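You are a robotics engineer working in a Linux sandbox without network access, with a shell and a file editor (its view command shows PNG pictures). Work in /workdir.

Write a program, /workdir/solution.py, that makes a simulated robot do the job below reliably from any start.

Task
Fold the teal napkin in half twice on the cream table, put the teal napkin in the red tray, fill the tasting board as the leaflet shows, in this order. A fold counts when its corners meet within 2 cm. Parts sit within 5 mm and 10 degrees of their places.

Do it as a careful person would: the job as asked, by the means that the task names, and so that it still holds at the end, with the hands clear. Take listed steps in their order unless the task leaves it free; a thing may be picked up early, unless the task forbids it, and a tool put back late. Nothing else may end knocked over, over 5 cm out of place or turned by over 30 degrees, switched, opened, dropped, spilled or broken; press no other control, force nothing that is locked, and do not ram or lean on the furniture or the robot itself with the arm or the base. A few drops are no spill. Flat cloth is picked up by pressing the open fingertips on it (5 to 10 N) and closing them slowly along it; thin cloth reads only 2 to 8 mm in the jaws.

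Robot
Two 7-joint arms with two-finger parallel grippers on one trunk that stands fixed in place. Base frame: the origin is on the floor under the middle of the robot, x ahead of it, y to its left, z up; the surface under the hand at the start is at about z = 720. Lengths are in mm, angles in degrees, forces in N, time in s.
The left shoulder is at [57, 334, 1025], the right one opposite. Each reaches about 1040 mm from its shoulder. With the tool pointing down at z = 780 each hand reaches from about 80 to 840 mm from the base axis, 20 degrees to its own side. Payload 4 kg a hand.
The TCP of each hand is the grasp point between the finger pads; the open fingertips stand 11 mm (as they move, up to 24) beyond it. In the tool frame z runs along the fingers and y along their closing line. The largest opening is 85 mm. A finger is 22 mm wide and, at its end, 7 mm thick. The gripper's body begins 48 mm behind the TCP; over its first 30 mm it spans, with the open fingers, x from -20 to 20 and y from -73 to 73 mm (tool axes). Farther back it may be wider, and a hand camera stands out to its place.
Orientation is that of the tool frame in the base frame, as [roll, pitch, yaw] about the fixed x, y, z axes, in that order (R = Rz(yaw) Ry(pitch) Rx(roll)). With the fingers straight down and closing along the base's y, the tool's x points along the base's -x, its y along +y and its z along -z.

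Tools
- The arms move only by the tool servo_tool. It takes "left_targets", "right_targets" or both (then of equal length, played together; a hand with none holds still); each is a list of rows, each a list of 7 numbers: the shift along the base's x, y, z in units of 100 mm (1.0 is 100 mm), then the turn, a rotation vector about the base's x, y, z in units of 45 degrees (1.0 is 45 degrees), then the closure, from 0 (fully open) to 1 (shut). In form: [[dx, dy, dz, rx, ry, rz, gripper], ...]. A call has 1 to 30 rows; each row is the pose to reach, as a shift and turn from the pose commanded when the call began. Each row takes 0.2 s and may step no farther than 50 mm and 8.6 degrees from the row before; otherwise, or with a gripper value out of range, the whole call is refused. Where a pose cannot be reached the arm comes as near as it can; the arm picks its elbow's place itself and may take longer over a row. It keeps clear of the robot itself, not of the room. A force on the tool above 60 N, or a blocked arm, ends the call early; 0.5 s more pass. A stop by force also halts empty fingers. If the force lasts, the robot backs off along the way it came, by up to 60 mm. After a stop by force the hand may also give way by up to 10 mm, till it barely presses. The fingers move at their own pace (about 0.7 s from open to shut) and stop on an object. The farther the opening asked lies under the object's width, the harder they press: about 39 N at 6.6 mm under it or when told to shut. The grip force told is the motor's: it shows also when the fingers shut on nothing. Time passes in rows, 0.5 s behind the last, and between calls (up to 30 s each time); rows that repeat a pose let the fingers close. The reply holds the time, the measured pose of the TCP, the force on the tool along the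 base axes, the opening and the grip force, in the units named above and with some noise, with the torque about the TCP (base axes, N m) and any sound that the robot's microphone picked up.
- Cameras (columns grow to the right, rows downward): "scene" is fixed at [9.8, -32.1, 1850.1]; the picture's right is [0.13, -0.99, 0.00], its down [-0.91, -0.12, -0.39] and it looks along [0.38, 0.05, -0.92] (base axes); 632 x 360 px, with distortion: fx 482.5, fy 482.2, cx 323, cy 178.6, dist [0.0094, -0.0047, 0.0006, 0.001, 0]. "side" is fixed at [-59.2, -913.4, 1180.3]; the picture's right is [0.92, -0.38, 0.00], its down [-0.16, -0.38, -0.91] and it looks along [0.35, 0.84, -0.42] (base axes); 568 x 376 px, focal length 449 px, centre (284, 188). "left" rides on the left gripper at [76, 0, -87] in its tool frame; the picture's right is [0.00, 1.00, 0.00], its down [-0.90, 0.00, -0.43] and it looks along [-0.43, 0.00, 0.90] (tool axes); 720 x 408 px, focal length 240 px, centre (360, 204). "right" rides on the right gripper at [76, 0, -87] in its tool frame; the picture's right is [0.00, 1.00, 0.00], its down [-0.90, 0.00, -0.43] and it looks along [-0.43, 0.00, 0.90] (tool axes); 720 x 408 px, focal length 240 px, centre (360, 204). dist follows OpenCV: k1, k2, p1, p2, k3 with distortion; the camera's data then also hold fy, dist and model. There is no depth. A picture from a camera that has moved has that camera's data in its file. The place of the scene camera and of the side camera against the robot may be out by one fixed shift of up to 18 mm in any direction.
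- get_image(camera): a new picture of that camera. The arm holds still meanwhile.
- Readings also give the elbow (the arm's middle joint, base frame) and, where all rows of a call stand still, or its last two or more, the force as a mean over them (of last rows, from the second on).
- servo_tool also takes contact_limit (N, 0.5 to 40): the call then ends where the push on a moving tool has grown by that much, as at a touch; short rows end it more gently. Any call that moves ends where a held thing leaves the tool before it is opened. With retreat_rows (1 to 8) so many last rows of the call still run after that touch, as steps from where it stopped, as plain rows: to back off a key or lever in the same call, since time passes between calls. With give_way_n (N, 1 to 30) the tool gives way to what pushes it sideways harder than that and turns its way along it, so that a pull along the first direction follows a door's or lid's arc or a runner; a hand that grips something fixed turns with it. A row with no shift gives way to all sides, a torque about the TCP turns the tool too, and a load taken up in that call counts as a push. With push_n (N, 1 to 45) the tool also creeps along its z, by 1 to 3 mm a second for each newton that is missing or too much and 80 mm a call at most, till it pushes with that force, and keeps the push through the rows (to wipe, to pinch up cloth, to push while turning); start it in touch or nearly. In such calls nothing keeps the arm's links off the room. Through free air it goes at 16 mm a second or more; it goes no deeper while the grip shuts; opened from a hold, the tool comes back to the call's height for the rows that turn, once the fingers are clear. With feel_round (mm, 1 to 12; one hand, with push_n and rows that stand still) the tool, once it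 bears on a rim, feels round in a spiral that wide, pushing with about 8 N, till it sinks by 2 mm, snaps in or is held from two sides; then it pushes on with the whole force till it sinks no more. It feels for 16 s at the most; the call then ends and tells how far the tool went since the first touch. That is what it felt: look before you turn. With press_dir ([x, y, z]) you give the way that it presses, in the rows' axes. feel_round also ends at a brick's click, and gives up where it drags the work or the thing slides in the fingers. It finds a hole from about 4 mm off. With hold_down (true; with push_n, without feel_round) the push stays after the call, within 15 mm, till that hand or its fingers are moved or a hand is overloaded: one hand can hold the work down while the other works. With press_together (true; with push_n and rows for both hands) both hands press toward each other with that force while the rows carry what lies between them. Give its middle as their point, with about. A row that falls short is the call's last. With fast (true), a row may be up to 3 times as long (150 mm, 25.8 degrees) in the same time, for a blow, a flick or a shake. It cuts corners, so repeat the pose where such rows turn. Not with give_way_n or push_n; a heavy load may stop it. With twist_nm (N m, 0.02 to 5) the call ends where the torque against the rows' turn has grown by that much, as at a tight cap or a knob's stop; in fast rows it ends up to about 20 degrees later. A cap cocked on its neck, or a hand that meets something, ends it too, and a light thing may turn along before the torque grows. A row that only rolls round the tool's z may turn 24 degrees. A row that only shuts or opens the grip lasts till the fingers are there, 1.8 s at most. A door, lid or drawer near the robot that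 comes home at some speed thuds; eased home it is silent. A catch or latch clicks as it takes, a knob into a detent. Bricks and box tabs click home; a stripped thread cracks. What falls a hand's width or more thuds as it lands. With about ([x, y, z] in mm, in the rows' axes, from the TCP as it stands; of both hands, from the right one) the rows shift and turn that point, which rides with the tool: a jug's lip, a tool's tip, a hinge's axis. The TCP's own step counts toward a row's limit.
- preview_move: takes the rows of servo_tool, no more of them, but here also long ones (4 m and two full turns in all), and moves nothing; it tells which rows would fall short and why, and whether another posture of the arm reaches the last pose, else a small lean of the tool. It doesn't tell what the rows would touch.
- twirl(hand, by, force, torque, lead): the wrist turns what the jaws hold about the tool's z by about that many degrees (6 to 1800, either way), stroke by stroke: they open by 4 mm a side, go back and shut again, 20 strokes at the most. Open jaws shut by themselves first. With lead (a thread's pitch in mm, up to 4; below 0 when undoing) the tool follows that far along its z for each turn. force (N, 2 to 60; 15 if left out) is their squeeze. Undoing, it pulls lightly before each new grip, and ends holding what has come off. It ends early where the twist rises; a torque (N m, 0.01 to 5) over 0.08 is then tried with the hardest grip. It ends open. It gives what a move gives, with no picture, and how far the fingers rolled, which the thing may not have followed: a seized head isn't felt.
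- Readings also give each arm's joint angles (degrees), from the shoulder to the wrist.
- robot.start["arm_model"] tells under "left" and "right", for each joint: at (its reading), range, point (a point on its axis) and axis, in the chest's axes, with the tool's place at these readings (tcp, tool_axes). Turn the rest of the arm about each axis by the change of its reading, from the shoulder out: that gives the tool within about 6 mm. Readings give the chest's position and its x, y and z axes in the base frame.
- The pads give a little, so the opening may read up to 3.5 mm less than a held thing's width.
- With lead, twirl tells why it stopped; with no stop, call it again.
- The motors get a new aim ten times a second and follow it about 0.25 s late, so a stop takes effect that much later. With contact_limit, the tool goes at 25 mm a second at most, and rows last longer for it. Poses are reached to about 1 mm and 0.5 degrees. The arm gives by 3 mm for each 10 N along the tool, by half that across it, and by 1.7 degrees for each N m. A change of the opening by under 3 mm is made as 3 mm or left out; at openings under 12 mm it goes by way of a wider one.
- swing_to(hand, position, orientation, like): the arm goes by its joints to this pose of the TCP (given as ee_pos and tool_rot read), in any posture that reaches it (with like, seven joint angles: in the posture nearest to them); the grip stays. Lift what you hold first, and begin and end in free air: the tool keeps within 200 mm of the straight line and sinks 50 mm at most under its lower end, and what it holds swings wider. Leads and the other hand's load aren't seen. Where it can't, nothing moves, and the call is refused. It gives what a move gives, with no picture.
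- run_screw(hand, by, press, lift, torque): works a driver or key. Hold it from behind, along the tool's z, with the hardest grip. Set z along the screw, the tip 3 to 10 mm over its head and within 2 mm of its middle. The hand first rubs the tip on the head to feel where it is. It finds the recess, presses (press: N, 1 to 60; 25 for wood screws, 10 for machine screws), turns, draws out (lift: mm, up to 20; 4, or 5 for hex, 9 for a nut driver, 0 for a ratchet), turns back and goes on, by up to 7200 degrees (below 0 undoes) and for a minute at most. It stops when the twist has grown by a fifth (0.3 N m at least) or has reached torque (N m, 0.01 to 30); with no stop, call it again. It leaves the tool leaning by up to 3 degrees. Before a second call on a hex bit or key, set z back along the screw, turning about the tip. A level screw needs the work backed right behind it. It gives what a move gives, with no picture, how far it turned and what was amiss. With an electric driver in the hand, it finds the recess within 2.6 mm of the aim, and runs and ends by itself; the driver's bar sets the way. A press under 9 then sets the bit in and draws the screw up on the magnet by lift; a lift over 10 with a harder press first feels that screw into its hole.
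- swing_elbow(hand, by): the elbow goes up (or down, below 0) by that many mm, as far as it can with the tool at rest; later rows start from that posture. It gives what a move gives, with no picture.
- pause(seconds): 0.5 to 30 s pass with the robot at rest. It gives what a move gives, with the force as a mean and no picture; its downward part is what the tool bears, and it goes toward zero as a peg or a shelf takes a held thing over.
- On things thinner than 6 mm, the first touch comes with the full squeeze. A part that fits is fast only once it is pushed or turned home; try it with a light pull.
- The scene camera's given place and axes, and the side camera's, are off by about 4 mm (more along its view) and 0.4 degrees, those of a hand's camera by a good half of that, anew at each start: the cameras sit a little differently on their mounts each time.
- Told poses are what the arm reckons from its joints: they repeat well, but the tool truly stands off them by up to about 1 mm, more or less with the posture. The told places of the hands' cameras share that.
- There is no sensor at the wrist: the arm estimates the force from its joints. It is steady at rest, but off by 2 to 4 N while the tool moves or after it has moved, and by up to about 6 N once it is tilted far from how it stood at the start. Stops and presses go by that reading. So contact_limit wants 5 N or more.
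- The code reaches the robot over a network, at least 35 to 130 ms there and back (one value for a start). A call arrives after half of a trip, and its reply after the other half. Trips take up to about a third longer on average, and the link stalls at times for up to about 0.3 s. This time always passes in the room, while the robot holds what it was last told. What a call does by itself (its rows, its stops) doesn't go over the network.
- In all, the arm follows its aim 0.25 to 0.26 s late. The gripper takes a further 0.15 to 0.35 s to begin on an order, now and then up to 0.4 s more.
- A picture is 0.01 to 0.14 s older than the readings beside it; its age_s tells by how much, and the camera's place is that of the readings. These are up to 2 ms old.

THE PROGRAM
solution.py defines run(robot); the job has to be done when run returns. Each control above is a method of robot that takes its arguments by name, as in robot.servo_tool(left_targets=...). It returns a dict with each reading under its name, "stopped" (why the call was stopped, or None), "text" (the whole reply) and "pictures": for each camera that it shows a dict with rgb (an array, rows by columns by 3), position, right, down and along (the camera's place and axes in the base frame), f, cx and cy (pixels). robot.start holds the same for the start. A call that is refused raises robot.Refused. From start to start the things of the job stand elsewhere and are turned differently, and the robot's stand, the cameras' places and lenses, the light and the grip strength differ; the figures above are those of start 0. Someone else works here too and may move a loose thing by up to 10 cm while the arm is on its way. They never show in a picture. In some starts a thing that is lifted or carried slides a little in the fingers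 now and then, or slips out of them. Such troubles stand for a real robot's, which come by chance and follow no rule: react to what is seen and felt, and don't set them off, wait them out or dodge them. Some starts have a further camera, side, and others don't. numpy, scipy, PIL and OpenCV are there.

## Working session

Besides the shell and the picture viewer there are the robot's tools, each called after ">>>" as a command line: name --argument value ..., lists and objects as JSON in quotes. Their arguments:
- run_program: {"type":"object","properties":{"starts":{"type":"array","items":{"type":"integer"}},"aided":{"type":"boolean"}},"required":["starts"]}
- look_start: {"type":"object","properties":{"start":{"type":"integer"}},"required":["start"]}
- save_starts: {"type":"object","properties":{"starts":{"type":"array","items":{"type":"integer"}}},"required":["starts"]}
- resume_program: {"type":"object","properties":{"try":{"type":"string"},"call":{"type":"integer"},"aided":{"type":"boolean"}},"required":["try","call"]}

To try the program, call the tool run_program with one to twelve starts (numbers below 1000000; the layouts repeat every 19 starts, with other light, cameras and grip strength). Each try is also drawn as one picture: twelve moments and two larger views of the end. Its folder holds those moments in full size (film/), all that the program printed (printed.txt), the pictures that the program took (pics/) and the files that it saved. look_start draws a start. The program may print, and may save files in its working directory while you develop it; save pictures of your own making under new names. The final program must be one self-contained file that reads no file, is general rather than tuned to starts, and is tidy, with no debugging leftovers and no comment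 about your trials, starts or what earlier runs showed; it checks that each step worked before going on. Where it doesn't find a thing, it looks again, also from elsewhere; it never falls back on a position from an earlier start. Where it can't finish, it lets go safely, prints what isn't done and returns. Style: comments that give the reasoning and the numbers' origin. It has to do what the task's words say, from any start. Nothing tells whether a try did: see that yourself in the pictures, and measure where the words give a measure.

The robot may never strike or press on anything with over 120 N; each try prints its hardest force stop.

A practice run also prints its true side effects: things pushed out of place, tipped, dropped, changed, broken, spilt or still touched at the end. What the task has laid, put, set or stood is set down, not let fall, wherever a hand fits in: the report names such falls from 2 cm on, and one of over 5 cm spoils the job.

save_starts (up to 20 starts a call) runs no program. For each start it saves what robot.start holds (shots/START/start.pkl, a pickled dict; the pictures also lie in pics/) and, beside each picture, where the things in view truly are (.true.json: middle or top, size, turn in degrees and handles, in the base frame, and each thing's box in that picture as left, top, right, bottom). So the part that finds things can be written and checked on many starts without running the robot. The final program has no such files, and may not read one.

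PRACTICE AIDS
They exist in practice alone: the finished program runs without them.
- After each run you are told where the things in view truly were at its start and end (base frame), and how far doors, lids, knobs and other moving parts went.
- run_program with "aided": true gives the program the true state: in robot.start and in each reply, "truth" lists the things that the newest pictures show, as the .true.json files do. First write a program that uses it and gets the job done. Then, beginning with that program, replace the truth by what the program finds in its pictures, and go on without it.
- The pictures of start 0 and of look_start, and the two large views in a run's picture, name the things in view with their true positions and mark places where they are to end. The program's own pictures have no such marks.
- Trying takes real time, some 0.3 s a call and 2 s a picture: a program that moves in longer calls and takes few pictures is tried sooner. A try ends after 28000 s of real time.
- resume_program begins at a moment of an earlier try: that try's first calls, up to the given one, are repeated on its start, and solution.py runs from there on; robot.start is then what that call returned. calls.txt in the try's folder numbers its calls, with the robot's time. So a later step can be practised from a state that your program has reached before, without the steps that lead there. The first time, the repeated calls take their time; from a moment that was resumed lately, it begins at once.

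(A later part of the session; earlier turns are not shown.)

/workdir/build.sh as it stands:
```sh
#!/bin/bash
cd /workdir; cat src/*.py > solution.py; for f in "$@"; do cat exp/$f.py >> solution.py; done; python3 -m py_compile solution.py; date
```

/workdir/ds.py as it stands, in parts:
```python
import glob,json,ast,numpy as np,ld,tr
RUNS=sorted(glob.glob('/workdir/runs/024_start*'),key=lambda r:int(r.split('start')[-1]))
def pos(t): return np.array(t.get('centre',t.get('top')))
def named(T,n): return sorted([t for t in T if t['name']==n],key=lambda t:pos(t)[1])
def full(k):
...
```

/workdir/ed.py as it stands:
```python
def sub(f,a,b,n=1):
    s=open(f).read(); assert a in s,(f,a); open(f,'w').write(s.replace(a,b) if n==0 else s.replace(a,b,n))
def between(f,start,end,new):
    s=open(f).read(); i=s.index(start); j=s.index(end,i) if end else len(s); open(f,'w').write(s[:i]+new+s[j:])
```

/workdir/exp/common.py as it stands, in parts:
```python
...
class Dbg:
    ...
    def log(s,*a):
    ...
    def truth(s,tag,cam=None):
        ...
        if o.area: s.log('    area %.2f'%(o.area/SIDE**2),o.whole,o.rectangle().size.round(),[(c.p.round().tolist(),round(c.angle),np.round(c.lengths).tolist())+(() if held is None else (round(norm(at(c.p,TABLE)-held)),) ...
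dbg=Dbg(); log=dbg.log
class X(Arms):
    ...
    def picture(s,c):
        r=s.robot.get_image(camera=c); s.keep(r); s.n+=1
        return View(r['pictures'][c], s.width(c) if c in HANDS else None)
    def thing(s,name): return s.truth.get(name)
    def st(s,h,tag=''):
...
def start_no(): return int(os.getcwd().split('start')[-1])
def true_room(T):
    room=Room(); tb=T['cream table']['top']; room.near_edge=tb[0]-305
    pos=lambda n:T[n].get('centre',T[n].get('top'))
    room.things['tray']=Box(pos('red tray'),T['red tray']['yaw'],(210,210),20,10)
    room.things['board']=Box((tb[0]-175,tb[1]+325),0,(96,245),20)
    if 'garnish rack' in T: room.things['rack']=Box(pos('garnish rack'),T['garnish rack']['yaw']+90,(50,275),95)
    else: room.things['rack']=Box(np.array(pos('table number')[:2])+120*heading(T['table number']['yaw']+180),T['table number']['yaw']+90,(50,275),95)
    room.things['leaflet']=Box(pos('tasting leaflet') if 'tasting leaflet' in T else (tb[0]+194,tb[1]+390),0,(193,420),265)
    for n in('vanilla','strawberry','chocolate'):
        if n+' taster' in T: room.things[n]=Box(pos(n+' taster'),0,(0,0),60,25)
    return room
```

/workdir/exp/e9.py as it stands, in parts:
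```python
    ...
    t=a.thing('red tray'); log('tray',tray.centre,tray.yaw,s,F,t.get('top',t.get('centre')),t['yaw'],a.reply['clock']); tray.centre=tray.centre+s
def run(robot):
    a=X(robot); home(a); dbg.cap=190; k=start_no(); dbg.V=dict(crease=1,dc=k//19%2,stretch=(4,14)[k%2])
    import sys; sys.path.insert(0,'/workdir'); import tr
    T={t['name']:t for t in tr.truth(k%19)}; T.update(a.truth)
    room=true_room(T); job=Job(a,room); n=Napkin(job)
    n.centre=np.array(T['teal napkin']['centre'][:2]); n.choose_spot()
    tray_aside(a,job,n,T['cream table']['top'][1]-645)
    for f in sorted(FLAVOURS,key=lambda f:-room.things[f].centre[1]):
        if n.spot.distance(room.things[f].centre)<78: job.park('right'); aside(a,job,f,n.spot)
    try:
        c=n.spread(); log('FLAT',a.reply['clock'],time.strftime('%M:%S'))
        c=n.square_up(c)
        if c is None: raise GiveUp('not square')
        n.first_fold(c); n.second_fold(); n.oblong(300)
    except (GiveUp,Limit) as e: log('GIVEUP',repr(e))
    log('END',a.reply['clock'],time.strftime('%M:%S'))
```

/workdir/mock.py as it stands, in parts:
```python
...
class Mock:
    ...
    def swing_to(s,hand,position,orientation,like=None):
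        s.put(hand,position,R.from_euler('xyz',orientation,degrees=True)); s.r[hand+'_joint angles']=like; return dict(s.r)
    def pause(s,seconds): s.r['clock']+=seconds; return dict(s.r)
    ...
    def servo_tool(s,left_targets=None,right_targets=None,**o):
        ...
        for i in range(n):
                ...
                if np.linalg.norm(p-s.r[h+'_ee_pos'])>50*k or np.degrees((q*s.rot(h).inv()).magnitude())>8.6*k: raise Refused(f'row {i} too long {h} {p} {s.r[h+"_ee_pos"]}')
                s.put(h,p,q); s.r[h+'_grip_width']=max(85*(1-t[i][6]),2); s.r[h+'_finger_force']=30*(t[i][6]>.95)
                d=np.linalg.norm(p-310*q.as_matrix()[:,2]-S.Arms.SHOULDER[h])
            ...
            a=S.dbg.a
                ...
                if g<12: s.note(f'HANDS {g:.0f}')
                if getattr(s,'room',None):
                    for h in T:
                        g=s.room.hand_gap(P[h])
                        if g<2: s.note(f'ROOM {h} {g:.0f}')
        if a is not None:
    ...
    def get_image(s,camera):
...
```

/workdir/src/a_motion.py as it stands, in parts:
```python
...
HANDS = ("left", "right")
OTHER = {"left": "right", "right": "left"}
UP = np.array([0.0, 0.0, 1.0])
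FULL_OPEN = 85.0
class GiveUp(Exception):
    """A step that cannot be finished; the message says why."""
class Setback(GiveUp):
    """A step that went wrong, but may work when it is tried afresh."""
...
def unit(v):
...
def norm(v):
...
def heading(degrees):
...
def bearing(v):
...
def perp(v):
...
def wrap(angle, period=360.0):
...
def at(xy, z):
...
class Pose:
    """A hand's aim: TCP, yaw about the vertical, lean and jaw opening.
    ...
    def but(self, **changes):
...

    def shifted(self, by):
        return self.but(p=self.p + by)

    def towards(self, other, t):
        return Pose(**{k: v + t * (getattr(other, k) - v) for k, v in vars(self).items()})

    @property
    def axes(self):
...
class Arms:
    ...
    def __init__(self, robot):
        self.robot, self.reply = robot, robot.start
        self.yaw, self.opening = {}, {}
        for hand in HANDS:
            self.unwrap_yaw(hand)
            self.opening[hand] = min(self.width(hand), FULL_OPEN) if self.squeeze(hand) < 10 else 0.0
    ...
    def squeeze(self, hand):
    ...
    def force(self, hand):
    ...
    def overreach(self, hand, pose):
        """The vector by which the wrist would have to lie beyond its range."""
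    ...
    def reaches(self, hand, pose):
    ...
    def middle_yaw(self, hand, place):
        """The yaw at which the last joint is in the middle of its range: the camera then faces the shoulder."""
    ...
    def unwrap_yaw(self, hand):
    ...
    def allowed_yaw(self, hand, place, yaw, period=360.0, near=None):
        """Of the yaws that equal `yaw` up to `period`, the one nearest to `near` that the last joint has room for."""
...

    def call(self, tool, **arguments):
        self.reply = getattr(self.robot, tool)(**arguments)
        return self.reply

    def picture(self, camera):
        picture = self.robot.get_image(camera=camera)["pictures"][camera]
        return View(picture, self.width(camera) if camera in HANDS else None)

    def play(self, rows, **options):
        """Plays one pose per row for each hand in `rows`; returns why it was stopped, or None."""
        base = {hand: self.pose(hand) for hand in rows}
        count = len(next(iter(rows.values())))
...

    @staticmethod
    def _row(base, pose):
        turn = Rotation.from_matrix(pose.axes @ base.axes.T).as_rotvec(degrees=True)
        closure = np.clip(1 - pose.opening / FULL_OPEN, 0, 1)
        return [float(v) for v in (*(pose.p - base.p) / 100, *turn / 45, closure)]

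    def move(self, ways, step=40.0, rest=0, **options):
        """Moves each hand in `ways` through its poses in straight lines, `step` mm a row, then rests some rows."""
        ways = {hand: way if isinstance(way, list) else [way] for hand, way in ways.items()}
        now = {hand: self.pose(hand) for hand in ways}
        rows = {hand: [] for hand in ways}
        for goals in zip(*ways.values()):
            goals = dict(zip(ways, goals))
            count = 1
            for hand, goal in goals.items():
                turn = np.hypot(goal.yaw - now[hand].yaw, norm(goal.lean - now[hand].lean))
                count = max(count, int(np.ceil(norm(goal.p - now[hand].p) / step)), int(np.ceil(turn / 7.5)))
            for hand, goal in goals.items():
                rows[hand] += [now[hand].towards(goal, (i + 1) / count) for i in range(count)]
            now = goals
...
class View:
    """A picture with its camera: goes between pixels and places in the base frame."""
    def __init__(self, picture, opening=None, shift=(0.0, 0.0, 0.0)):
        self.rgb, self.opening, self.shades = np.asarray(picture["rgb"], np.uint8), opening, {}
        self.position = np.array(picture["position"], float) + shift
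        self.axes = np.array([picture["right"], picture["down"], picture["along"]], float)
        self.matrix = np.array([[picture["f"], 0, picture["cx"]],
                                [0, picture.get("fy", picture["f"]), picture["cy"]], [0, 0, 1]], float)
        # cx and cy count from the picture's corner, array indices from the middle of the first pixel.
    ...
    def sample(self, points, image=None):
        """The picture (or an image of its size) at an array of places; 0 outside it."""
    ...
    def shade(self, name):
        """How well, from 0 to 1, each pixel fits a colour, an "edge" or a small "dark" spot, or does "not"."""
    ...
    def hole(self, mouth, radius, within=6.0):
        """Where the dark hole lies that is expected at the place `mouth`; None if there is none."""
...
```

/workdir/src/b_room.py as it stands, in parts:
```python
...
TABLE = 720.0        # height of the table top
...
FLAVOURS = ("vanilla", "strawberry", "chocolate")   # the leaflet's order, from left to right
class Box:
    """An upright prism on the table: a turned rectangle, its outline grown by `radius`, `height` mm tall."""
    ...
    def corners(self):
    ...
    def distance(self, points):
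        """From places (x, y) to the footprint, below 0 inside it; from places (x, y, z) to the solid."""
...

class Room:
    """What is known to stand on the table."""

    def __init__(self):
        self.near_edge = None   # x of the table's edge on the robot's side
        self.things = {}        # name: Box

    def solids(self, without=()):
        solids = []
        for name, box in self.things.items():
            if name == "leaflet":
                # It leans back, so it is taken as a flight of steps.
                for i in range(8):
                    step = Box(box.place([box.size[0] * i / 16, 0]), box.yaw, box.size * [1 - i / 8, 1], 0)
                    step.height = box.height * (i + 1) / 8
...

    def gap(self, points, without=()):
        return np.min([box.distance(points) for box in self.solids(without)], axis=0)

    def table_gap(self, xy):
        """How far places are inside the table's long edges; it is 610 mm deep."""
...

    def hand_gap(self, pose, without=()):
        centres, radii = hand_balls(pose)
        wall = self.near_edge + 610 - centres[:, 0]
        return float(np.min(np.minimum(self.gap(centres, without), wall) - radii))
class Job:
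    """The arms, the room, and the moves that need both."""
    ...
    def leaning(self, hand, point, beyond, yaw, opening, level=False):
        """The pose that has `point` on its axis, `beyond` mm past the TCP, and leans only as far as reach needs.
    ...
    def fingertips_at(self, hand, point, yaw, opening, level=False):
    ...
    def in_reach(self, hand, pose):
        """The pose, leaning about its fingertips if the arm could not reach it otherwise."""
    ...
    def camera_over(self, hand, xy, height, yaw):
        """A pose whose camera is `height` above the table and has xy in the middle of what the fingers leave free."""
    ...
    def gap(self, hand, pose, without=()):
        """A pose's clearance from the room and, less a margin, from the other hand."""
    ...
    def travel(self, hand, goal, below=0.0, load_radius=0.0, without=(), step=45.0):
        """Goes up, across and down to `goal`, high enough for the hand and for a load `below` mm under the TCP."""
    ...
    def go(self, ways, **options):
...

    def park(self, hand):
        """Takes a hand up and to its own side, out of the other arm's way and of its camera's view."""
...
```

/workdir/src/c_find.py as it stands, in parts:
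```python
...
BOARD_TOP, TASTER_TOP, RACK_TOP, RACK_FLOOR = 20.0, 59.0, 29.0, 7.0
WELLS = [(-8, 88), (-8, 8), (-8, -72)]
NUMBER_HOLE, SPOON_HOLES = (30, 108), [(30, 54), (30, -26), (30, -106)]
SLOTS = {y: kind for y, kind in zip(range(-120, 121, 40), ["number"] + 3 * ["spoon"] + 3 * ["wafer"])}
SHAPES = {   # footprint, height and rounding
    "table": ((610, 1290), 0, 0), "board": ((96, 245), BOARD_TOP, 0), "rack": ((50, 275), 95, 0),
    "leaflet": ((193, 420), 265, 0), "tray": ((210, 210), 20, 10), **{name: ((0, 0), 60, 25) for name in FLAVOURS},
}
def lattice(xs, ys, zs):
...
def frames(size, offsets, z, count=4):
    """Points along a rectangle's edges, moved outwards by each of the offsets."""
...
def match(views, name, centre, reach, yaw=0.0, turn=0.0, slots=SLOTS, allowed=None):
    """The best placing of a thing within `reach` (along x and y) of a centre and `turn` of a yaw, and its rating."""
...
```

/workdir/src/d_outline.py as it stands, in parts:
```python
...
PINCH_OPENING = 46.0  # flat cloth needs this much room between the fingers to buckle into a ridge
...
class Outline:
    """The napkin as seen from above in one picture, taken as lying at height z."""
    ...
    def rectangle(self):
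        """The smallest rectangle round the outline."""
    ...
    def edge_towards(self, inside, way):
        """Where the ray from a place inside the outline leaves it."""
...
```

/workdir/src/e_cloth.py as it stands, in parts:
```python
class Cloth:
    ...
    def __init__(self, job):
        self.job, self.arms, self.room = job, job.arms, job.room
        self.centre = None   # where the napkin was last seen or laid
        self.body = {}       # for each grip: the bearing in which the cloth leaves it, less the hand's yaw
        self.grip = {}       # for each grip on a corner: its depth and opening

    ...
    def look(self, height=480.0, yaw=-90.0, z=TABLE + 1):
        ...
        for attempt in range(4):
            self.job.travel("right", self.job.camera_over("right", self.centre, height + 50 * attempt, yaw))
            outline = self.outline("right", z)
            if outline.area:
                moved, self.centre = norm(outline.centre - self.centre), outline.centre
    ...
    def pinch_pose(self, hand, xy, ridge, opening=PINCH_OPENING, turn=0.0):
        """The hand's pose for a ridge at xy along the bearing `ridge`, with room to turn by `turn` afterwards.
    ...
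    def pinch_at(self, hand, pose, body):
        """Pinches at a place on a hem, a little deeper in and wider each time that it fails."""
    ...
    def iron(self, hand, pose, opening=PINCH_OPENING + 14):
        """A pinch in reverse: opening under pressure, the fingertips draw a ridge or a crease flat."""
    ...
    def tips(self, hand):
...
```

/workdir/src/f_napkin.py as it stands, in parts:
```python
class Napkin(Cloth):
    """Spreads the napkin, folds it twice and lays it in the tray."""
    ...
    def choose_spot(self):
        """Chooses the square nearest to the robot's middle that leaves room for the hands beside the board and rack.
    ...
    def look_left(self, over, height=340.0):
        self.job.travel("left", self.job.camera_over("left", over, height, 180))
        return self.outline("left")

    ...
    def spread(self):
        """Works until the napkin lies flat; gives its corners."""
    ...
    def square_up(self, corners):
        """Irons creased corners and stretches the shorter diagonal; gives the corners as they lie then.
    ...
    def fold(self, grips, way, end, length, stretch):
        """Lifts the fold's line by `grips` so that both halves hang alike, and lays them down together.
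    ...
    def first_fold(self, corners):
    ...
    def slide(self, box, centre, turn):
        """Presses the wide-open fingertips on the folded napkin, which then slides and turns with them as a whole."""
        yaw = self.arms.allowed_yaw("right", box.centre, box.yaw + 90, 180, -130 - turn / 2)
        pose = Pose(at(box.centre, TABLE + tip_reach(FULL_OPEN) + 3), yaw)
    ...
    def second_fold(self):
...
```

```bash
cd /workdir && python3 - <<'E'
from ed import *
sub('src/a_motion.py','''        self.position = np.array(picture["position"], float) + shift
        self.axes = np.array([picture["right"], picture["down"], picture["along"]], float)
''','''        self.axes = np.array([picture["right"], picture["down"], picture["along"]], float)
        self.position = np.array(picture["position"], float) + shift @ self.axes
''')
sub('src/a_motion.py','''        self.yaw, self.opening = {}, {}
''','''        self.yaw, self.opening = {}, {}
        self.lens = {hand: np.zeros(3) for hand in HANDS}   # how far each camera sits off its told place, in its axes
''')
between('src/a_motion.py','''    def call(self, tool''','''    def play(''','''    def call(self, tool, **arguments):
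        try:
            self.reply = getattr(self.robot, tool)(**arguments)
        except self.robot.Refused as why:
            raise Setback(f"the robot refused a move: {why}") from None
        return self.reply

    def picture(self, hand):
        return View(self.robot.get_image(camera=hand)["pictures"][hand], self.width(hand), self.lens[hand])

''')
sub('src/a_motion.py','''    def shifted(self, by):
        return self.but(p=self.p + by)
''','''    def shifted(self, by):
        return self.but(p=self.p + by)

    def turned(self, by):
        """Turned about the vertical, so that what the hand holds upright stays so."""
        return self.but(yaw=self.yaw + by, lean=norm(self.lean) * heading(bearing(self.lean) + by))
''')
between('src/b_room.py','''class Room:''','''    def solids(''','''class Room:
    """What is known to stand on the table."""

    def __init__(self):
        self.table = None
        self.things = {}            # name: Box
        self.slots = dict(SLOTS)    # the pegs that are still in the rack

    @property
    def near_edge(self):
        """The x of the table's edge on the robot's side."""
        return self.table.corners()[0, 0]

''')
between('src/b_room.py','''    def gap(self, points, without''','''    def hand_gap(''','''    def gap(self, points, without=()):
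        return np.min([np.full(np.shape(points)[:-1], 999.0)] + [box.distance(points) for box in self.solids(without)], axis=0)

''')
sub('src/b_room.py','''        wall = self.near_edge + 610 - centres[:, 0]''','''        wall = self.table.corners()[1, 0] - centres[:, 0]''')
sub('src/b_room.py','''    def park(self, hand):''','''    def view(self, hand, xy, height, yaw):
        self.travel(hand, self.camera_over(hand, xy, height, yaw))
        return self.arms.picture(hand)

    def park(self, hand):''')
sub('src/f_napkin.py','''        self.job.travel("left", self.job.camera_over("left", over, height, 180))
        return self.outline("left")''','''        return Outline(self.job.view("left", over, height, 180), self.room)''')
sub('src/e_cloth.py','''            self.job.travel("right", self.job.camera_over("right", self.centre, height + 50 * attempt, yaw))
            outline = self.outline("right", z)
''','''            outline = Outline(self.job.view("right", self.centre, height + 50 * attempt, yaw), self.room, z)
''')
sub('src/c_find.py','''WELLS = [(-8, 88), (-8, 8), (-8, -72)]
NUMBER_HOLE, SPOON_HOLES = (30, 108), [(30, 54), (30, -26), (30, -106)]''','''WELLS = dict(zip(FLAVOURS, [(-8, 88), (-8, 8), (-8, -72)]))
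HOLES = {(30, 108): "number", (30, 54): "spoon", (30, -26): "spoon", (30, -106): "spoon"}
PEGS = {   # length, thickness between the jaws, width, and the radii of the stem and of its hole
    "number": (88, 9, 28, 4.0, 5.0), "spoon": (88, 6, 18, 3.0, 3.9), "wafer": (70, 10, 10, 5.0, 5.5)}''')
E
cat >> src/c_find.py <<'E'


class Scout:
    """Finds things with the hands' cameras and keeps the room up to date."""

    SURE = {"table": 0.5, "leaflet": 0.4, "board": 0.7, "tray": 0.7, "rack": 0.65, **dict.fromkeys(FLAVOURS, 0.5)}
    TURN = {"board": 20, "rack": 20, "tray": 45}

    def __init__(self, job):
        self.job, self.arms, self.room = job, job.arms, job.room

    def spot(self, name, views, centre, reach, turn=None):
        """Notes where a thing is if the views show it within reach of a centre; tells whether they do."""
        room = self.room

        def free(centres):   # the leaflet has pictures of tasters, and the rack has dark spots
            others = [room.things[other] for other in ("leaflet", "rack") if other in room.things]
            return np.all([box.distance(centres) > 12 for box in others] + [room.table.distance(centres) < -12], axis=0)

        box, rating = match(views, name, centre, reach, room.things[name].yaw if name in room.things else 0.0,
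                            self.TURN.get(name, 0) if turn is None else turn, room.slots, free if name in FLAVOURS else None)
        dbg.found(name, box, rating)  #D
        if rating > self.SURE[name]:
            room.things[name] = box
        return rating > self.SURE[name]

    def search(self, name, centre=None):
        """Looks for a thing round the place where it should be: from two sides, then from higher up and farther."""
        hand = "right" if name == "tray" else "left"
        centre = self.room.things[name].centre if centre is None else centre
        self.job.park(OTHER[hand])
        for height, yaw, aside, reach in ((330, 180, 60, 130), (450, 90, 90, 250), (450, 180, 200, 380)):
            yaw = yaw if hand == "left" else -yaw
            views = [self.job.view(hand, centre + side * aside * perp(heading(yaw)), height, yaw) for side in (1, -1)]
            if self.spot(name, views, centre, reach):
                return
        raise GiveUp(f"the {name} is not to be seen")

    def confirm(self, name, view):
        """Finds a thing more exactly in a close view, which also shows whether someone has moved it."""
        box = self.room.things[name]
        if not self.spot(name, [view], box.centre, 8, min(self.TURN.get(name, 0), 2)):
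            self.search(name)
            raise Setback(f"the {name} was not where it had been")
        return self.room.things[name]

    def survey(self):
        """Finds everything; gives the middle of the napkin. The first views are from above the tallest things."""
        arms, room, views = self.arms, self.room, {hand: [] for hand in HANDS}
        self.job.straighten("left")
        for left, right in ((330, -400), (130, -230)):
            self.job.go({"left": Pose([400, left, 1050], 90), "right": Pose([450, right, 1050], -90)}, step=45)
            for hand in HANDS:
                views[hand].append(arms.picture(hand))
        everywhere = views["left"] + views["right"]
        room.table, rating = match(everywhere, "table", (580, -75), 180)
        dbg.found("table", room.table, rating)  #D
        if rating < self.SURE["table"]:
            raise GiveUp("the table is not to be seen")
        for name, hand, local, reach in (("leaflet", "left", (190, 380), (50, 120)), ("board", "left", (-100, 300), (170, 250)),
                                         ("rack", "left", (40, 300), (130, 200)), ("tray", "right", (0, -300), (200, 250))):
            if not self.spot(name, views[hand], room.table.place(local), reach):
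                self.search(name, room.table.place(local))
        self.calibrate("right", "tray", 400)
        self.calibrate("left", "board", 215)
        between = (room.things["board"].centre + room.things["rack"].centre) / 2
        close = [self.job.view("left", between + [0, y], 360, 180) for y in (110, -130)]
        for name in FLAVOURS:
            if not self.spot(name, close, between, (230, 380)):
                self.search(name, between)
        return max((Outline(view, room) for view in everywhere + close), key=lambda outline: outline.area * (1 + outline.whole))

    def sightings(self, name, view):
        """Pairs of a place on a thing, in its own axes, and where the view shows it."""
        box = self.confirm(name, view)
        if name == "tray":
            return [((0, 0), at(box.centre, TABLE + box.height))]
        seen = [(local, view.hole(at(box.place(local), TABLE + BOARD_TOP), PEGS[kind][4])) for local, kind in HOLES.items()]
        return [(local, place) for local, place in seen if place is not None]

    def calibrate(self, hand, name, height):
        """Finds how far a camera sits off its told place: that error turns with the hand, while a thing stays put."""
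        yaws = (180, 0) if hand == "left" else (-90, -270)
        seen = []
        for yaw in yaws:
            view = self.job.view(hand, self.room.things[name].centre, height, yaw)
            seen += [(view, local, place) for local, place in self.sightings(name, view)]
        # The unknowns are the thing's shift and turn, and the camera's shift; a slight pull to 0 settles what is not seen.
        box, rows, errors = self.room.things[name], [0.05 * np.eye(6)], [np.zeros(6)]
        for view, local, place in seen:
            ray, arm = place - view.position, box.place(local) - box.centre
            moves = view.axes[:, :2] - np.outer(view.axes[:, 2], ray[:2] / ray[2])
            rows.append(np.column_stack([np.eye(2), perp(arm) / 100, -moves.T]))
            errors.append(place[:2] - box.place(local))
        fit = np.linalg.lstsq(np.concatenate(rows), np.concatenate(errors), rcond=None)[0]
        box.centre, box.yaw = box.centre + fit[:2], box.yaw + np.degrees(fit[2] / 100)
        self.arms.lens[hand] += fit[3:]
        dbg.log('lens', hand, fit[3:].round(1), len(seen), np.abs(np.concatenate(rows) @ fit - np.concatenate(errors))[6:].max().round(1)); dbg.found(name, box, 9)  #D
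E
cat > src/g_parts.py <<'E'


# ----------------------------------------------------------- tasting board

class Parts:
    """Moves the tasters and pegs with the left hand."""

    TASTER_GRIP = 43.0   # TCP above a taster's foot: the pads then hold its rim and stay clear of the board

    def __init__(self, job, scout):
        self.job, self.arms, self.room, self.scout = job, job.arms, job.room, scout
        self.taken = None   # the pose in which the held part was taken
        self.foot = None    # its lower end, in the tool's axes

    def foot_place(self):
        pose = self.arms.pose("left")
        return pose.p + pose.axes @ self.foot

    def with_foot_at(self, point, turn):
        pose = self.taken.turned(turn)
        return pose.but(p=point - pose.axes @ self.foot)

    def roomiest(self, poses, without):
        """Of some poses, the nearest one that has room enough."""
        def merit(pose):
            turn = abs(pose.yaw - self.arms.yaw["left"])
            return min(self.room.hand_gap(pose, without), 12) - 0.02 * turn - 0.1 * norm(pose.lean) - norm(self.arms.overreach("left", pose))
        return max(poses, key=merit)

    def yaws(self, place):
        return self.arms.middle_yaw("left", place) + np.arange(-140, 141, 10)

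    def holds(self):
        return self.taken is not None and self.arms.squeeze("left") > 5 and self.arms.width("left") > self.taken.opening + 1

    def carry(self, goal, radius, without=()):
        try:
            self.job.travel("left", goal, goal.p[2] - (goal.p + goal.axes @ self.foot)[2], radius, without, step=32)
        finally:
            if not self.holds():
                dbg.part('LOST')  #D
                raise Setback("the part slipped from the fingers")

    def grasp(self, pose, foot, width):
        """Goes down round a part, grips it just hard enough, and lifts it clear of its hole."""
        self.job.go({"left": pose.shifted(32 * UP)}, step=30)
        self.job.go({"left": pose}, step=5, contact_limit=10)
        self.job.go({"left": pose.but(opening=width - 4)}, rest=3)
        self.taken = self.arms.pose("left")
        self.foot = self.taken.axes.T @ (foot - self.taken.p) * [1, 0, 1]   # the jaws have centred it
        dbg.part('gripped', self)  #D
        if not self.holds() or self.arms.width("left") > width + 3:
            self.release(pose.opening)
            raise Setback("the fingers missed the part")
        self.job.go({"left": self.taken.shifted(28 * UP)}, step=10)

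    def release(self, opening):
        now = self.arms.pose("left").but(opening=opening)
        self.arms.move({"left": now}, rest=3)
        self.arms.move({"left": [now.shifted(15 * UP), now.shifted(55 * UP)]}, step=16)
        self.taken = None

    def lower(self, mouth, turn, depth):
        """Lowers the part at a place until it bears; gives how far below that place its foot has come."""
        above = self.with_foot_at(mouth + 6 * UP, turn)
        self.job.go({"left": above}, step=16)
        self.job.go({"left": above})   # a second go takes out what the first fell short by
        dbg.part('above', self, mouth)  #D
        self.arms.move({"left": above.shifted(-(depth + 10) * UP)}, step=2.5, contact_limit=7)
        dbg.part('lowered', self, mouth)  #D
        return mouth[2] - self.foot_place()[2]

    def feel_in(self, mouth, force):
        """Feels round for the hole that the part has missed; gives the same as `lower`."""
        self.arms.play({"left": [self.arms.pose("left")] * 3}, push_n=force, press_dir=[0, 0, -1], feel_round=4)
        dbg.part('felt', self, mouth); dbg.log(self.arms.reply['text'][:300])  #D
        return mouth[2] - self.foot_place()[2]

    # ---- tasters

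    def taster_top(self, name):
        """Hovers over a taster and finds the hole in its top."""
        view = self.arms.picture("left")
        box = self.scout.confirm(name, view)
        top = view.hole(at(box.centre, TABLE + TASTER_TOP), PEGS["wafer"][4], 8)
        if top is None:
            raise Setback(f"the {name} taster's top is not to be seen")
        return top[:2]

    def take_taster(self, name):
        def grip(xy, yaw):
            return self.job.leaning("left", at(xy, TABLE + self.TASTER_GRIP), 0, yaw, 70.0, level=True)

        centre = self.room.things[name].centre
        pose = self.roomiest([grip(centre, yaw) for yaw in self.yaws(centre)], [name])
        self.job.travel("left", pose.shifted(85 * UP))
        centre = self.room.things[name].centre = self.taster_top(name)
        dbg.aim(name + ' taster', centre)  #D
        self.grasp(grip(centre, pose.yaw), at(centre, TABLE), 49.5)

    def turn_for(self, name, foot):
        poses = [self.with_foot_at(foot, yaw - self.taken.yaw).but(opening=62.0) for yaw in self.yaws(foot)]
        return self.roomiest(poses, [name]).yaw - self.taken.yaw

    def set_aside(self, name, place):
        self.take_taster(name)
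        foot = at(place, TABLE)
        turn = self.turn_for(name, foot)
        self.carry(self.with_foot_at(foot + 20 * UP, turn), 28, [name])
        self.lower(foot, turn, 0)
        self.room.things[name].centre = place
        self.release(64.0)

    def board_place(self, local, height=BOARD_TOP):
        return at(self.room.things["board"].place(local), TABLE + height)

    def seat_taster(self, name):
        self.take_taster(name)
        mouth = self.board_place(WELLS[name])
        turn = self.turn_for(name, mouth - 10 * UP)
        self.carry(self.with_foot_at(mouth + 20 * UP, turn), 28, [name])
        depth = self.lower(mouth, turn, BOARD_TOP)
        if depth < 6:
            depth = self.feel_in(mouth, 8)
        self.room.things[name].centre, self.room.things[name].height = mouth[:2], 60 + BOARD_TOP - depth
        self.release(62.0)
        dbg.part('released')  #D

    # ---- pegs

    def take_peg(self, kind):
        """Takes the peg of that kind that is nearest to the hand's camera, with the jaws on its flat faces."""
        slot = min(y for y, other in self.room.slots.items() if other == kind)
        length, thickness = PEGS[kind][:2]

        def grip():
            rack = self.room.things["rack"]
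            foot = at(rack.place((0, slot)), TABLE + RACK_FLOOR)
            return self.job.leaning("left", foot + (length - 4) * UP, 0, rack.yaw + 90, 28.0, level=True), foot

        self.job.travel("left", self.job.in_reach("left", grip()[0].shifted(110 * UP)))
        self.scout.confirm("rack", self.arms.picture("left"))
        dbg.aim(kind, grip()[1])  #D
        self.grasp(*grip(), thickness)
        del self.room.slots[slot]

    def find_foot(self, kind):
        """Measures where the held peg's end is, at the height at which it is taken to be."""
        view, foot, radius = self.arms.picture("left"), self.foot_place(), PEGS[kind][3]
        # Cast on the level of its end, the peg is a band that runs away from the camera.
        towards, steps = unit((view.position - foot)[:2]), np.arange(-16, 16, 0.2)
        patch = foot[:2] + steps[:, None, None] * towards + steps[None, :, None] * perp(towards)
        band = view.sample(np.dstack([patch, np.full(patch.shape[:2], foot[2])]), view.shade(kind))
        rows = np.flatnonzero(0.2 * band.sum(1) > radius)
        if len(rows) < 10 or rows[-1] == len(steps) - 1:
            raise Setback(f"the {kind}'s end is not to be seen")
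        end = band[max(rows[-1] - 35, 0):rows[-1]].sum(0)
        place = foot[:2] + (steps[rows[-1]] - 0.87 * radius) * towards + (end @ steps) / end.sum() * perp(towards)
        pose = self.arms.pose("left")
        self.foot = pose.axes.T @ (at(place, foot[2]) - pose.p)
        dbg.part('foot %s w %.1f' % ((place - foot[:2]).round(1), 0.2 * end.sum() / 35), self)  #D

    def insert(self, kind, name, mouth):
        """Takes a peg and sets it into the hole that is expected at `mouth`."""
        length, thickness, width, _, bore = PEGS[kind]
        self.take_peg(kind)
        board = self.room.things["board"]
        turn = board.yaw + 90 - self.taken.yaw
        for attempt in range(3):
            # Beside the board the camera sees the peg against the bare table.
            beside = at(board.place([105, board.local(mouth)[1]]), max(mouth[2] + 35, TABLE + 80))
            self.carry(self.with_foot_at(beside, turn), 15, ["rack"])
            self.find_foot(kind)
            self.carry(self.with_foot_at(mouth + 35 * UP, turn), 8)
            found = self.arms.picture("left").hole(mouth, bore)
            dbg.log('  hole', None if found is None else (found - mouth).round(1), round(dbg.contrast, 2))  #D
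            if found is None:
                raise Setback(f"the hole for the {kind} is not to be seen")
            mouth = found
            depth = self.lower(mouth, turn, 30)
            if depth < 6 and attempt:
                depth = self.feel_in(mouth, 8)
            if depth >= 6:
                break
            # It has touched beside the hole, which tells its true length below the fingers.
            self.foot = self.foot + self.arms.pose("left").axes.T @ (min(depth, 0) * UP)
        else:
            raise Setback(f"the {kind} would not go into its hole")
        self.arms.play({"left": [self.arms.pose("left")] * 5}, push_n=12, press_dir=[0, 0, -1])
        dbg.part('pushed', self, mouth)  #D
        self.room.things[name] = Box(mouth, board.yaw, (thickness, width), self.foot_place()[2] + length - TABLE)
        self.release(24.0)
        dbg.part('released')  #D

    def steps(self):
        """The leaflet's steps, in its order."""
        def into_board(local, kind):
            return f"{kind} {local[1]}", lambda: self.insert(kind, f"{kind} {local[1]}", self.board_place(local))

        def into_taster(name):
            box = self.room.things[name]
            self.insert("wafer", name + " wafer", at(box.centre, TABLE + box.height - 1))

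        pegs = [into_board(local, kind) for local, kind in HOLES.items()]
        return (pegs[:1] + [(name + " taster", lambda name=name: self.seat_taster(name)) for name in FLAVOURS]
                + [(name + " wafer", lambda name=name: into_taster(name)) for name in FLAVOURS] + pegs[1:])

    def clear_away(self, area):
        """Moves the tasters that are near an area of the table to free places on the left."""
        for name in sorted(FLAVOURS, key=lambda name: -self.room.things[name].centre[1]):
            centre, board = self.room.things[name].centre, self.room.things["board"]
            if area.distance(centre) < 78:
                places = board.centre + lattice(np.arange(-80, 270, 10), np.arange(-200, 210, 10), [0])[:, :2]
                merit = np.minimum(self.room.gap(places, [name]), 62) + np.minimum(area.distance(places) - 130, 0)
                place = places[np.argmax(merit - 0.01 * np.linalg.norm(places - centre, axis=1))]
                self.job.park("right")
                self.job.retry(lambda: self.set_aside(name, place), lambda: self.recover(name))

    def recover(self, name):
        self.arms.move({"left": self.arms.pose("left").shifted(50 * UP).but(opening=FULL_OPEN)})
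        self.taken = None
        self.scout.search(name)
E
python3 - <<'E'
import sys; sys.path.insert(0,'/workdir')
from ed import *
sub('/workdir/src/b_room.py','''    def view(self, hand, xy''','''    @staticmethod
    def retry(action, recover, times=3):
        for left in reversed(range(times)):
            try:
                return action()
            except Setback as why:
                dbg.log('SETBACK', why)  #D
                recover()
                if not left:
                    raise

    def straighten(self, hand):
        """Brings an arm that is in free air to its usual posture, with the elbow up."""
        side = 1 if hand == "left" else -1
        self.arms.call("swing_to", hand=hand, position=[340, side * 400 - 70, 1050], orientation=[180, 0, -90 * side],
                       like=[0, 20, -10 * side, 90, 5 * side, 70, 80 * side])
        self.arms.unwrap_yaw(hand)

    def view(self, hand, xy''')
E
grep -n "table_gap\|near_edge" src/*.py | cut -c1-150; grep -h "right p=" runs/*/log.txt | tail -5; sed -n 1,6p runs/029_start0/calls.txt | cut -c1-300
```

```text
src/b_room.py:68:    def near_edge(self):
src/e_cloth.py:129:        edge = self.room.near_edge
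src/f_napkin.py:17:        x, rim = max(self.room.near_edge + SIDE / 2 + 20, 450.0), np.linspace(-1, 1, 15) * SIDE / 2
src/f_napkin.py:62:        left = np.array([self.room.near_edge + 330, self.spot.centre[1] + 115])
src/f_napkin.py:270:        centre = self.spot.place([np.clip(450 - self.spot.centre[0], self.room.near_edge + 175 - self.spot.centre[0], 0), 0])
 t=280.7 right p=[423.  -96.  746.8] yaw=-270.3 lean=[ 0.1 11.2] F=[-1.04 -0.45  6.98] w=2.2 q=[68.0, 64.0, 70.0, 117.0, -82.0, 69.0, -46.0]
 t=259.9 right p=[ 423.  -212.7  749.6] yaw=-91.8 lean=[-0.1  0.1] F=[-1.97  1.43  7.2 ] w=10.4 q=[34.0, 41.0, 24.0, 120.0, -36.0, 27.0, 106.0]
pressed t=296.0 right p=[376.8 -67.3 732.5] yaw=-4.2 lean=[-0.2  0.1] F=[ 0.2 -0.1  2. ] w=85.1 q=[47.0, 43.0, 11.0, 114.0, -19.0, 24.0, 154.0]
turned t=299.0 right p=[420.8 -29.5 731.9] yaw=-94.1 lean=[-0.3  0.1] F=[-1.3 -1.5  7.6] w=85.8 q=[60.0, 51.0, 32.0, 103.0, -41.0, 39.0, 82.0]
 t=326.1 right p=[ 422.9 -100.4  746.8] yaw=-270.5 lean=[ 0.2 11.3] F=[-0.18 -0.77  6.64] w=1.9 q=[66.0, 62.0, 68.0, 117.0, -82.0, 66.0, -46.0]
1 3.5 s swing_to
2 9.1 s servo_tool
3 11.5 s servo_tool
4 11.5 s get_image
5 12.7 s servo_tool
6 14.7 s servo_tool
```

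```bash
cd /workdir && python3 - <<'E'
from ed import *
sub('src/b_room.py','like=[0, 20, -10 * side, 90, 5 * side, 70, 80 * side])','like=[0, 20, -10, 90, 5, 70, 80])')
sub('src/f_napkin.py','''    def __init__(self, job):
        super().__init__(job)
''','''    def __init__(self, job, centre):
        super().__init__(job, centre)
        self.spine = None   # once it is folded twice: the direction from its middle to the last fold
''')
sub('src/e_cloth.py','''    def __init__(self, job):''','''    def __init__(self, job, centre):''')
sub('src/e_cloth.py','''        self.centre = None   # where the napkin was last seen or laid
        self.body = {}       # for each grip: the bearing in which the cloth leaves it, less the hand's yaw
        self.grip = {}       # for''','''        self.centre = centre   # where the napkin was last seen or laid
        self.body = {}         # for each grip: the bearing in which the cloth leaves it, less the hand's yaw
        self.grip = {}         # for''')
sub('src/f_napkin.py','''box.yaw + 90, 180, -130 - turn / 2)''','''box.yaw + 90, 180, -140 - turn / 2)''')
open('src/f_napkin.py','a').write('''        self.spine = way

    # ---- tray

    def folded(self, height=330.0):
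        """The rectangle round the twice folded napkin, its first axis towards the last fold."""
        outline = self.look(height, z=TABLE + 6)
        box = outline.rectangle()
        turns = round(wrap(bearing(self.spine) - box.yaw) / 90)
        box = Box(box.centre, box.yaw + 90 * turns, box.size[::-1] if turns % 2 else box.size, 0)
        self.spine = box.axes[0]
        return box, outline

    def into_tray(self):
        """Draws the napkin over the tray's rim by its last fold. It never hangs, so its layers stay on each other."""
        tray, (box, outline) = self.room.things["tray"], self.folded()

        def trouble(way):
            stage = tray.centre - 220 * way
            tight = max(self.room.table.distance(stage) + 110, 0) + max(125 - self.room.gap(stage, ["tray"]), 0)
            return norm(stage - box.centre) + 10 * tight + 0.3 * abs(wrap(bearing(way) - box.yaw))

        way = min((heading(tray.yaw + 90 * k) for k in range(4)), key=trouble)
        stage = tray.centre - 220 * way
        for _ in range(3):
            turn = wrap(bearing(way) - box.yaw)
            if abs(turn) < 12 and abs((stage - box.centre) @ perp(way)) < 25 and -15 < (stage - box.centre) @ way < 80:
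                break
            self.slide(box, stage, turn)
            self.spine = way
            box, outline = self.folded()
            dbg.truth('staged'); dbg.log('  turn', round(turn), 'left', round(wrap(bearing(way) - box.yaw)), (stage - box.centre).round())  #D
        place = outline.edge_towards(box.centre, self.spine) - 24 * self.spine
        pose = self.pinch_pose("right", place, box.yaw)
        self.job.travel("right", pose.shifted(60 * UP))
        self.pinch_at("right", pose, box.yaw + 180)
        # The fingertips pass 25 mm over the rim, and go on as they sink to the tray's floor, to keep the cloth taut.
        end, yaw = tray.centre + (box.size[0] / 2 - 20) * way, pose.yaw + wrap(bearing(way) - box.yaw)
        course = [at(place + 8 * self.spine, TABLE + 45), at(end - 110 * way, TABLE + 45), at(end - 20 * way, TABLE + 40), at(end, TABLE + 16)]
        poses = [self.job.fingertips_at("right", point, yaw, 0.0, level=True) for point in course]
        self.carry({"right": poses}, step=14)
        dbg.truth('drawn', 'right')  #D
        self.iron("right", poses[-1].shifted(-10 * UP), PINCH_OPENING + 4)
        self.centre, self.spine = tray.centre, way
        box, outline = self.folded()
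        if np.abs(tray.local(outline.points)).max() > 108:
            raise GiveUp("the napkin lies on the tray's rim")
''')
open('src/f_tray.py','w').write('''

class Tray:
    """Slides the tray out of the napkin's way and back again, with the right hand."""

    def __init__(self, job, scout):
        self.job, self.arms, self.room, self.scout = job, job.arms, job.room, scout
        self.moved = np.zeros(2)

    def look(self):
        self.job.park("left")
        return self.scout.confirm("tray", self.job.view("right", self.room.things["tray"].centre, 330, -90))

    def slide(self, by, napkin):
        """Shuts the fingers on the middle of a wall that is handy and far from the napkin, and draws the tray along."""
        tray, options = self.look(), []
        for k in range(4):
            out = heading(tray.yaw + 90 * k)
            place = tray.centre + 112 * out
            yaw = self.arms.allowed_yaw("right", place, bearing(out) + 90, 180)
            pose = self.job.fingertips_at("right", at(place, TABLE + 8), yaw, 30.0)
            cost = 3 * norm(pose.lean) + max(190 - norm(place - napkin), 0) + 0.05 * norm(place - self.arms.SHOULDER["right"][:2])
            options.append((cost + 100 * (not self.arms.reaches("right", pose.shifted(at(by, 0)))), pose))
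        pose = min(options, key=lambda option: option[0])[1]
        self.job.travel("right", pose.shifted(30 * UP))
        self.job.go({"right": pose}, step=6, contact_limit=10)
        self.job.go({"right": pose.but(opening=0.0)}, rest=3)
        self.arms.move({"right": pose.but(opening=0.0).shifted(at(by, 0))}, step=25)
        now = self.arms.pose("right").but(opening=30.0)
        tray.centre, self.moved = tray.centre + (now.p - pose.p)[:2], self.moved + (now.p - pose.p)[:2]
        self.arms.move({"right": now}, rest=2)
        self.job.go({"right": now.shifted(70 * UP)})
        self.look()

    def slide_to(self, moved, napkin):
        def action():
            if norm(moved - self.moved) > 15:
                self.slide(moved - self.moved, napkin)
        self.job.retry(action, lambda: self.job.lift("right"))

    def clear_away(self, area, napkin):
        """Takes the shortest shift that leaves 45 mm round an area and keeps the tray on the table."""
        shifts = lattice(np.arange(-150, 151, 10), np.arange(-350, 1, 10), [0])[:, :2]
        rim = self.room.things["tray"].place(frames((230, 230), [0], 0, 9)[:, :2] * 1.02)
        rims, lengths = rim + shifts[:, None], np.linalg.norm(shifts, axis=1)
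        overhang = np.maximum(self.room.table.distance(rims).max(1) - max(self.room.table.distance(rim).max(), -20), 0)
        self.slide_to(shifts[np.argmin(lengths + 10 * np.maximum(45 - area.distance(rims).min(1), 0) + 30 * overhang)], napkin)
''')
sub('src/b_room.py','''    def straighten(self''','''    def lift(self, hand):
        """Opens a hand a little and takes it straight up, out of whatever it was at."""
        now = self.arms.pose(hand).but(opening=min(max(self.arms.width(hand) + 15, self.arms.opening[hand]), FULL_OPEN))
        self.arms.move({hand: now}, rest=2)
        self.arms.move({hand: now.shifted(70 * UP)}, step=25)

    def straighten(self''')
sub('src/g_parts.py','''        self.arms.move({"left": self.arms.pose("left").shifted(50 * UP).but(opening=FULL_OPEN)})
''','''        self.job.lift("left")
''')
sub('exp/common.py','''        return View(r['pictures'][c], s.width(c) if c in HANDS else None)''','''        return View(r['pictures'][c], s.width(c), s.lens[c]) if c in HANDS else None''')
sub('exp/common.py','''dbg=Dbg(); log=dbg.log''','''    NAMES={'table':'cream table','board':'tasting board','rack':'garnish rack','leaflet':'tasting leaflet','tray':'red tray','number':'table number','spoon':'gelato spoon','wafer':'wafer roll'}
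    def near(s,name,xy):
        name=s.NAMES.get(name,name if 'taster' in name else name+' taster')
        c=[t for t in getattr(s.a,'all',[]) if t['name']==name]
        return min(c,key=lambda t:norm(np.array(t.get('centre',t.get('top'))[:2])-xy[:2]),default=None)
    def found(s,name,box,rating):
        t=s.near(name,box.centre)
        s.log('  found',name,'%.2f'%rating,box.centre.round(),*(('err',(box.centre-t.get('centre',t.get('top'))[:2]).round(1),'' if name in FLAVOURS else round(wrap(box.yaw-t['yaw'],90),1)) if t else ()))
    def aim(s,name,xy):
        s.cur=name; t=s.near(name,xy); s.log(s.a.reply['clock'],'#%d'%s.a.n,'AIM',name,(xy[:2]-t['centre'][:2]).round(1) if t else '')
    def part(s,tag,parts=None,mouth=None):
        a=s.a; out=[]; r=a.reply; snd=[l for l in r['text'].split('\\n') if 'click' in l or 'thud' in l]
        if tag in('above','released','LOST'): a.picture('left')
        if parts: s.foot=parts.foot_place(); out=['foot',s.foot.round(1)]+(['to mouth',(s.foot-mouth).round(1)] if mouth is not None else [])
        t=s.near(s.cur,s.foot)
        if t: out+=['true',np.array(t['centre'][:2]+t['foot_top_z'][:1]).astype(int),'tilt',t['tilt'],'yaw',t['yaw']]
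        s.log('  ',r['clock'],tag,*out,'w',a.width('left'),a.squeeze('left'),'F',a.force('left').round(),*snd)
dbg=Dbg(); log=dbg.log; np.set_printoptions(suppress=True)''')
between('exp/common.py','def true_room',None,'')
open('exp/e10.py','w').write('''def run(robot):
    a=X(robot); k=start_no(); dbg.cap=250; dbg.V=dict(crease=1,dc=k//19%2,stretch=(4,14)[k%2])
    job=Job(a,Room()); scout=Scout(job); parts=Parts(job,scout); tray=Tray(job,scout)
    try:
        n=Napkin(job,scout.survey().centre); log('SURVEY',a.reply['clock'],time.strftime('%M:%S'))
        if k>=1900:
            job.park('right')
            for name,step in parts.steps():
                log('STEP',name,a.reply['clock'])
                try: job.retry(step,lambda:parts.recover(name.split()[0] if 'taster' in name else 'rack'),2)
                except GiveUp as e: log('GIVEUP',name,repr(e))
            job.view('left',job.room.things['board'].centre,330,180)
        else:
            n.choose_spot(); tray.clear_away(n.spot,n.centre); parts.clear_away(n.spot)
            c=n.spread(); log('FLAT',a.reply['clock'],time.strftime('%M:%S'))
            c=n.square_up(c)
            if c is None: raise GiveUp('not square')
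            n.first_fold(c); n.second_fold(); n.folded(); log('FOLDED',a.reply['clock'])
            tray.slide_to(np.zeros(2),n.centre); n.into_tray()
    except (GiveUp,Limit) as e: log('GIVEUP',repr(e))
    log('END',a.reply['clock'],time.strftime('%M:%S'))
''')
E
./build.sh common e10
```

```text
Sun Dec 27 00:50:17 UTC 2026
```

```bash
cd /workdir && cat > m1.py <<'E'
import sys,os; sys.path.insert(0,'/workdir'); os.makedirs('/tmp/mk_start0',exist_ok=True); os.chdir('/tmp/mk_start0')
import numpy as np, solution as S, mock, ds
O=dict(ni=S.Napkin.__init__,ji=S.Job.__init__,sl=S.Napkin.slide,ff=S.Parts.find_foot,lo=S.Parts.lower,gr=S.Parts.grasp,it=S.Napkin.iron)
for K in map(int,sys.argv[1:]):
    k=K%19; S.start_no=lambda:K; T=ds.full(k)
    print('start',K); open('log.txt','w'); S.dbg.a=None; m=mock.Mock(k); st={}; m.start['truth']=T
    def ini(s,job,c): O['ni'](s,job,c); st['n']=s
    def ji(s,a,r): O['ji'](s,a,r); st['room']=m.room=r
    S.Napkin.__init__=ini; S.Job.__init__=ji
    def match(views,name,centre,reach,yaw=0,turn=0,slots=None,allowed=None):
        if name in st['room'].things: return st['room'].things[name],1
        t=ds.named(T,S.dbg.NAMES.get(name,name+' taster')); size,h,r=S.SHAPES[name]
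        if not t: return S.Box(st['room'].table.place((194,400)),0,size,h,r),1
        return S.Box(ds.pos(t[0]),S.wrap(t[0]['yaw'],90),size,h,r),1
    S.match=match; S.View.hole=lambda s,mouth,r,w=6:mouth; S.dbg.contrast=0; S.Parts.find_foot=lambda s,k:None
    def grasp(s,pose,foot,w): m.part=w; O['gr'](s,pose,foot,w)
    def lower(s,mouth,turn,depth): return O['lo'](s,mouth,turn,min(depth,12)-4)
    S.Parts.grasp=grasp; S.Parts.lower=lower
    heap=ds.pos(ds.named(T,'teal napkin')[0])[:2]+np.array([[0,110],[60,20],[50,-70],[-60,-80],[-70,30]])
    def render(fs):
        n=st.get('n')
        if n is None or n.spot is None: return heap
        sp=n.spot
        if 'fan_out' in fs: st['p']=n.tips('right')[:2]+np.array([[0,0],[70,210],[80,320],[0,400],[-85,315],[-70,190]])
        elif 'tent' in fs and 'look_left' in fs:
            h=n.tips('right')[:2]; st['p']=h+np.array([[0,0],[-234,200],[-40,430],[0,390]])@sp.axes; st['flat']=1
        elif 'take_corner' in fs: pass
        elif 'square_up' in fs or 'first_fold' in fs: st['p']=sp.corners()
        elif 'spread' in fs: st['p']=sp.corners()+[[6,6],[0,0],[-6,-6],[0,0]] if st.get('flat') else st.get('p',heap)
        elif 'second_fold' in fs:
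            st['p']=S.Box(n.centre,sp.yaw,(146,315),0).corners() if not st.get('slid') else S.Box(n.centre,0,(315,146),0).corners()
        elif n.spine is not None: st['p']=S.Box(n.centre,S.bearing(n.spine),(150,150),0).corners()
        return st.get('p',heap)
    def slide(s,*a): O['sl'](s,*a); st['slid']=1
    S.Napkin.slide=slide; m.render=render
    S.run(m)
    print('  ',[l.strip()[:90] for l in open('log.txt') if l.startswith(('spot','SETB','GIVE','END','FLAT','SURV','FOLD'))])
E
python3 - <<'E'
import sys; sys.path.insert(0,'/workdir')
from ed import *
sub('/workdir/mock.py',"s.r[h+'_grip_width']=max(85*(1-t[i][6]),2); s.r[h+'_finger_force']=30*(t[i][6]>.95)","w=getattr(s,'part',2) if h=='left' else 2; s.r[h+'_grip_width']=max(85*(1-t[i][6]),w); s.r[h+'_finger_force']=30*(85*(1-t[i][6])<w)\n                if h=='left' and t[i][6]<0.02: s.part=2")
sub('/workdir/mock.py',"if getattr(s,'room',None):","if getattr(s,'room',None) and s.room.table:")
sub('/workdir/mock.py',"g=s.room.hand_gap(P[h])\n","g=s.room.hand_gap(P[h],[n for n,b in s.room.things.items() if n in S.FLAVOURS+('rack','tray') and b.distance(P[h].p[:2])<(12 if n=='tray' else 0) and not any(f.function in('pinch','trail','iron') for f in inspect.stack(0))]) if s.room.hand_gap(P[h])<2 else 9\n")
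sub('/workdir/mock.py',"s.r[hand+'_joint angles']=like;","s.r[hand+'_joint angles']=like[:6]+[90 if hand=='left' else 116];")
E
python3 m1.py 1900 1901 1917 1910 0 1 10 2>&1 | tail -70
```

```text
start 1900
   ['SURVEY 33.2 50:46', 'END 241.2 50:47']
start 1901
   ['SURVEY 33.8 50:47', 'END 241.0 50:48']
start 1917
   ['SURVEY 33.6 50:48', 'END 241.2 50:49']
start 1910
    YAW left -173 
   ['SURVEY 33.2 50:50', 'END 239.2 50:51']
start 0
    ROOM right -5 
    ROOM right -9 touch
    ROOM right -22 press<iron
   ['SURVEY 33.2 50:51', 'spot [ 450. -155.]', 'FLAT 167.2 50:52', 'FOLDED 306.6', 'END 359.0 50:54']
start 1
    ROOM right -6 
    ROOM right -10 touch
    ROOM right -23 press<iron
   ['SURVEY 33.8 50:54', 'spot [ 525. -175.]', 'FLAT 206.2 50:55', 'FOLDED 345.8', 'END 401.0 50:57']
start 10
    YAW left -173 
    ROOM right -6 
    ROOM right -9 touch
    ROOM right -23 press<iron
   ['SURVEY 33.2 50:57', 'spot [ 525. -175.]', 'FLAT 163.2 50:58', 'FOLDED 303.0', 'END 354.0 50:59']
```

```bash
cd /workdir && python3 - <<'E'
from ed import *
sub('src/c_find.py','''yaws = (180, 0) if hand == "left" else (-90, -270)''','''yaws = (25, 205) if hand == "left" else (-90, -270)''')
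E
./build.sh common e10; python3 m1.py 1910 1901
```

```text
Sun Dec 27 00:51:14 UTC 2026
start 1910
   ['SURVEY 28.0 51:14', 'END 234.0 51:16']
start 1901
   ['SURVEY 28.6 51:16', 'END 235.8 51:17']
```

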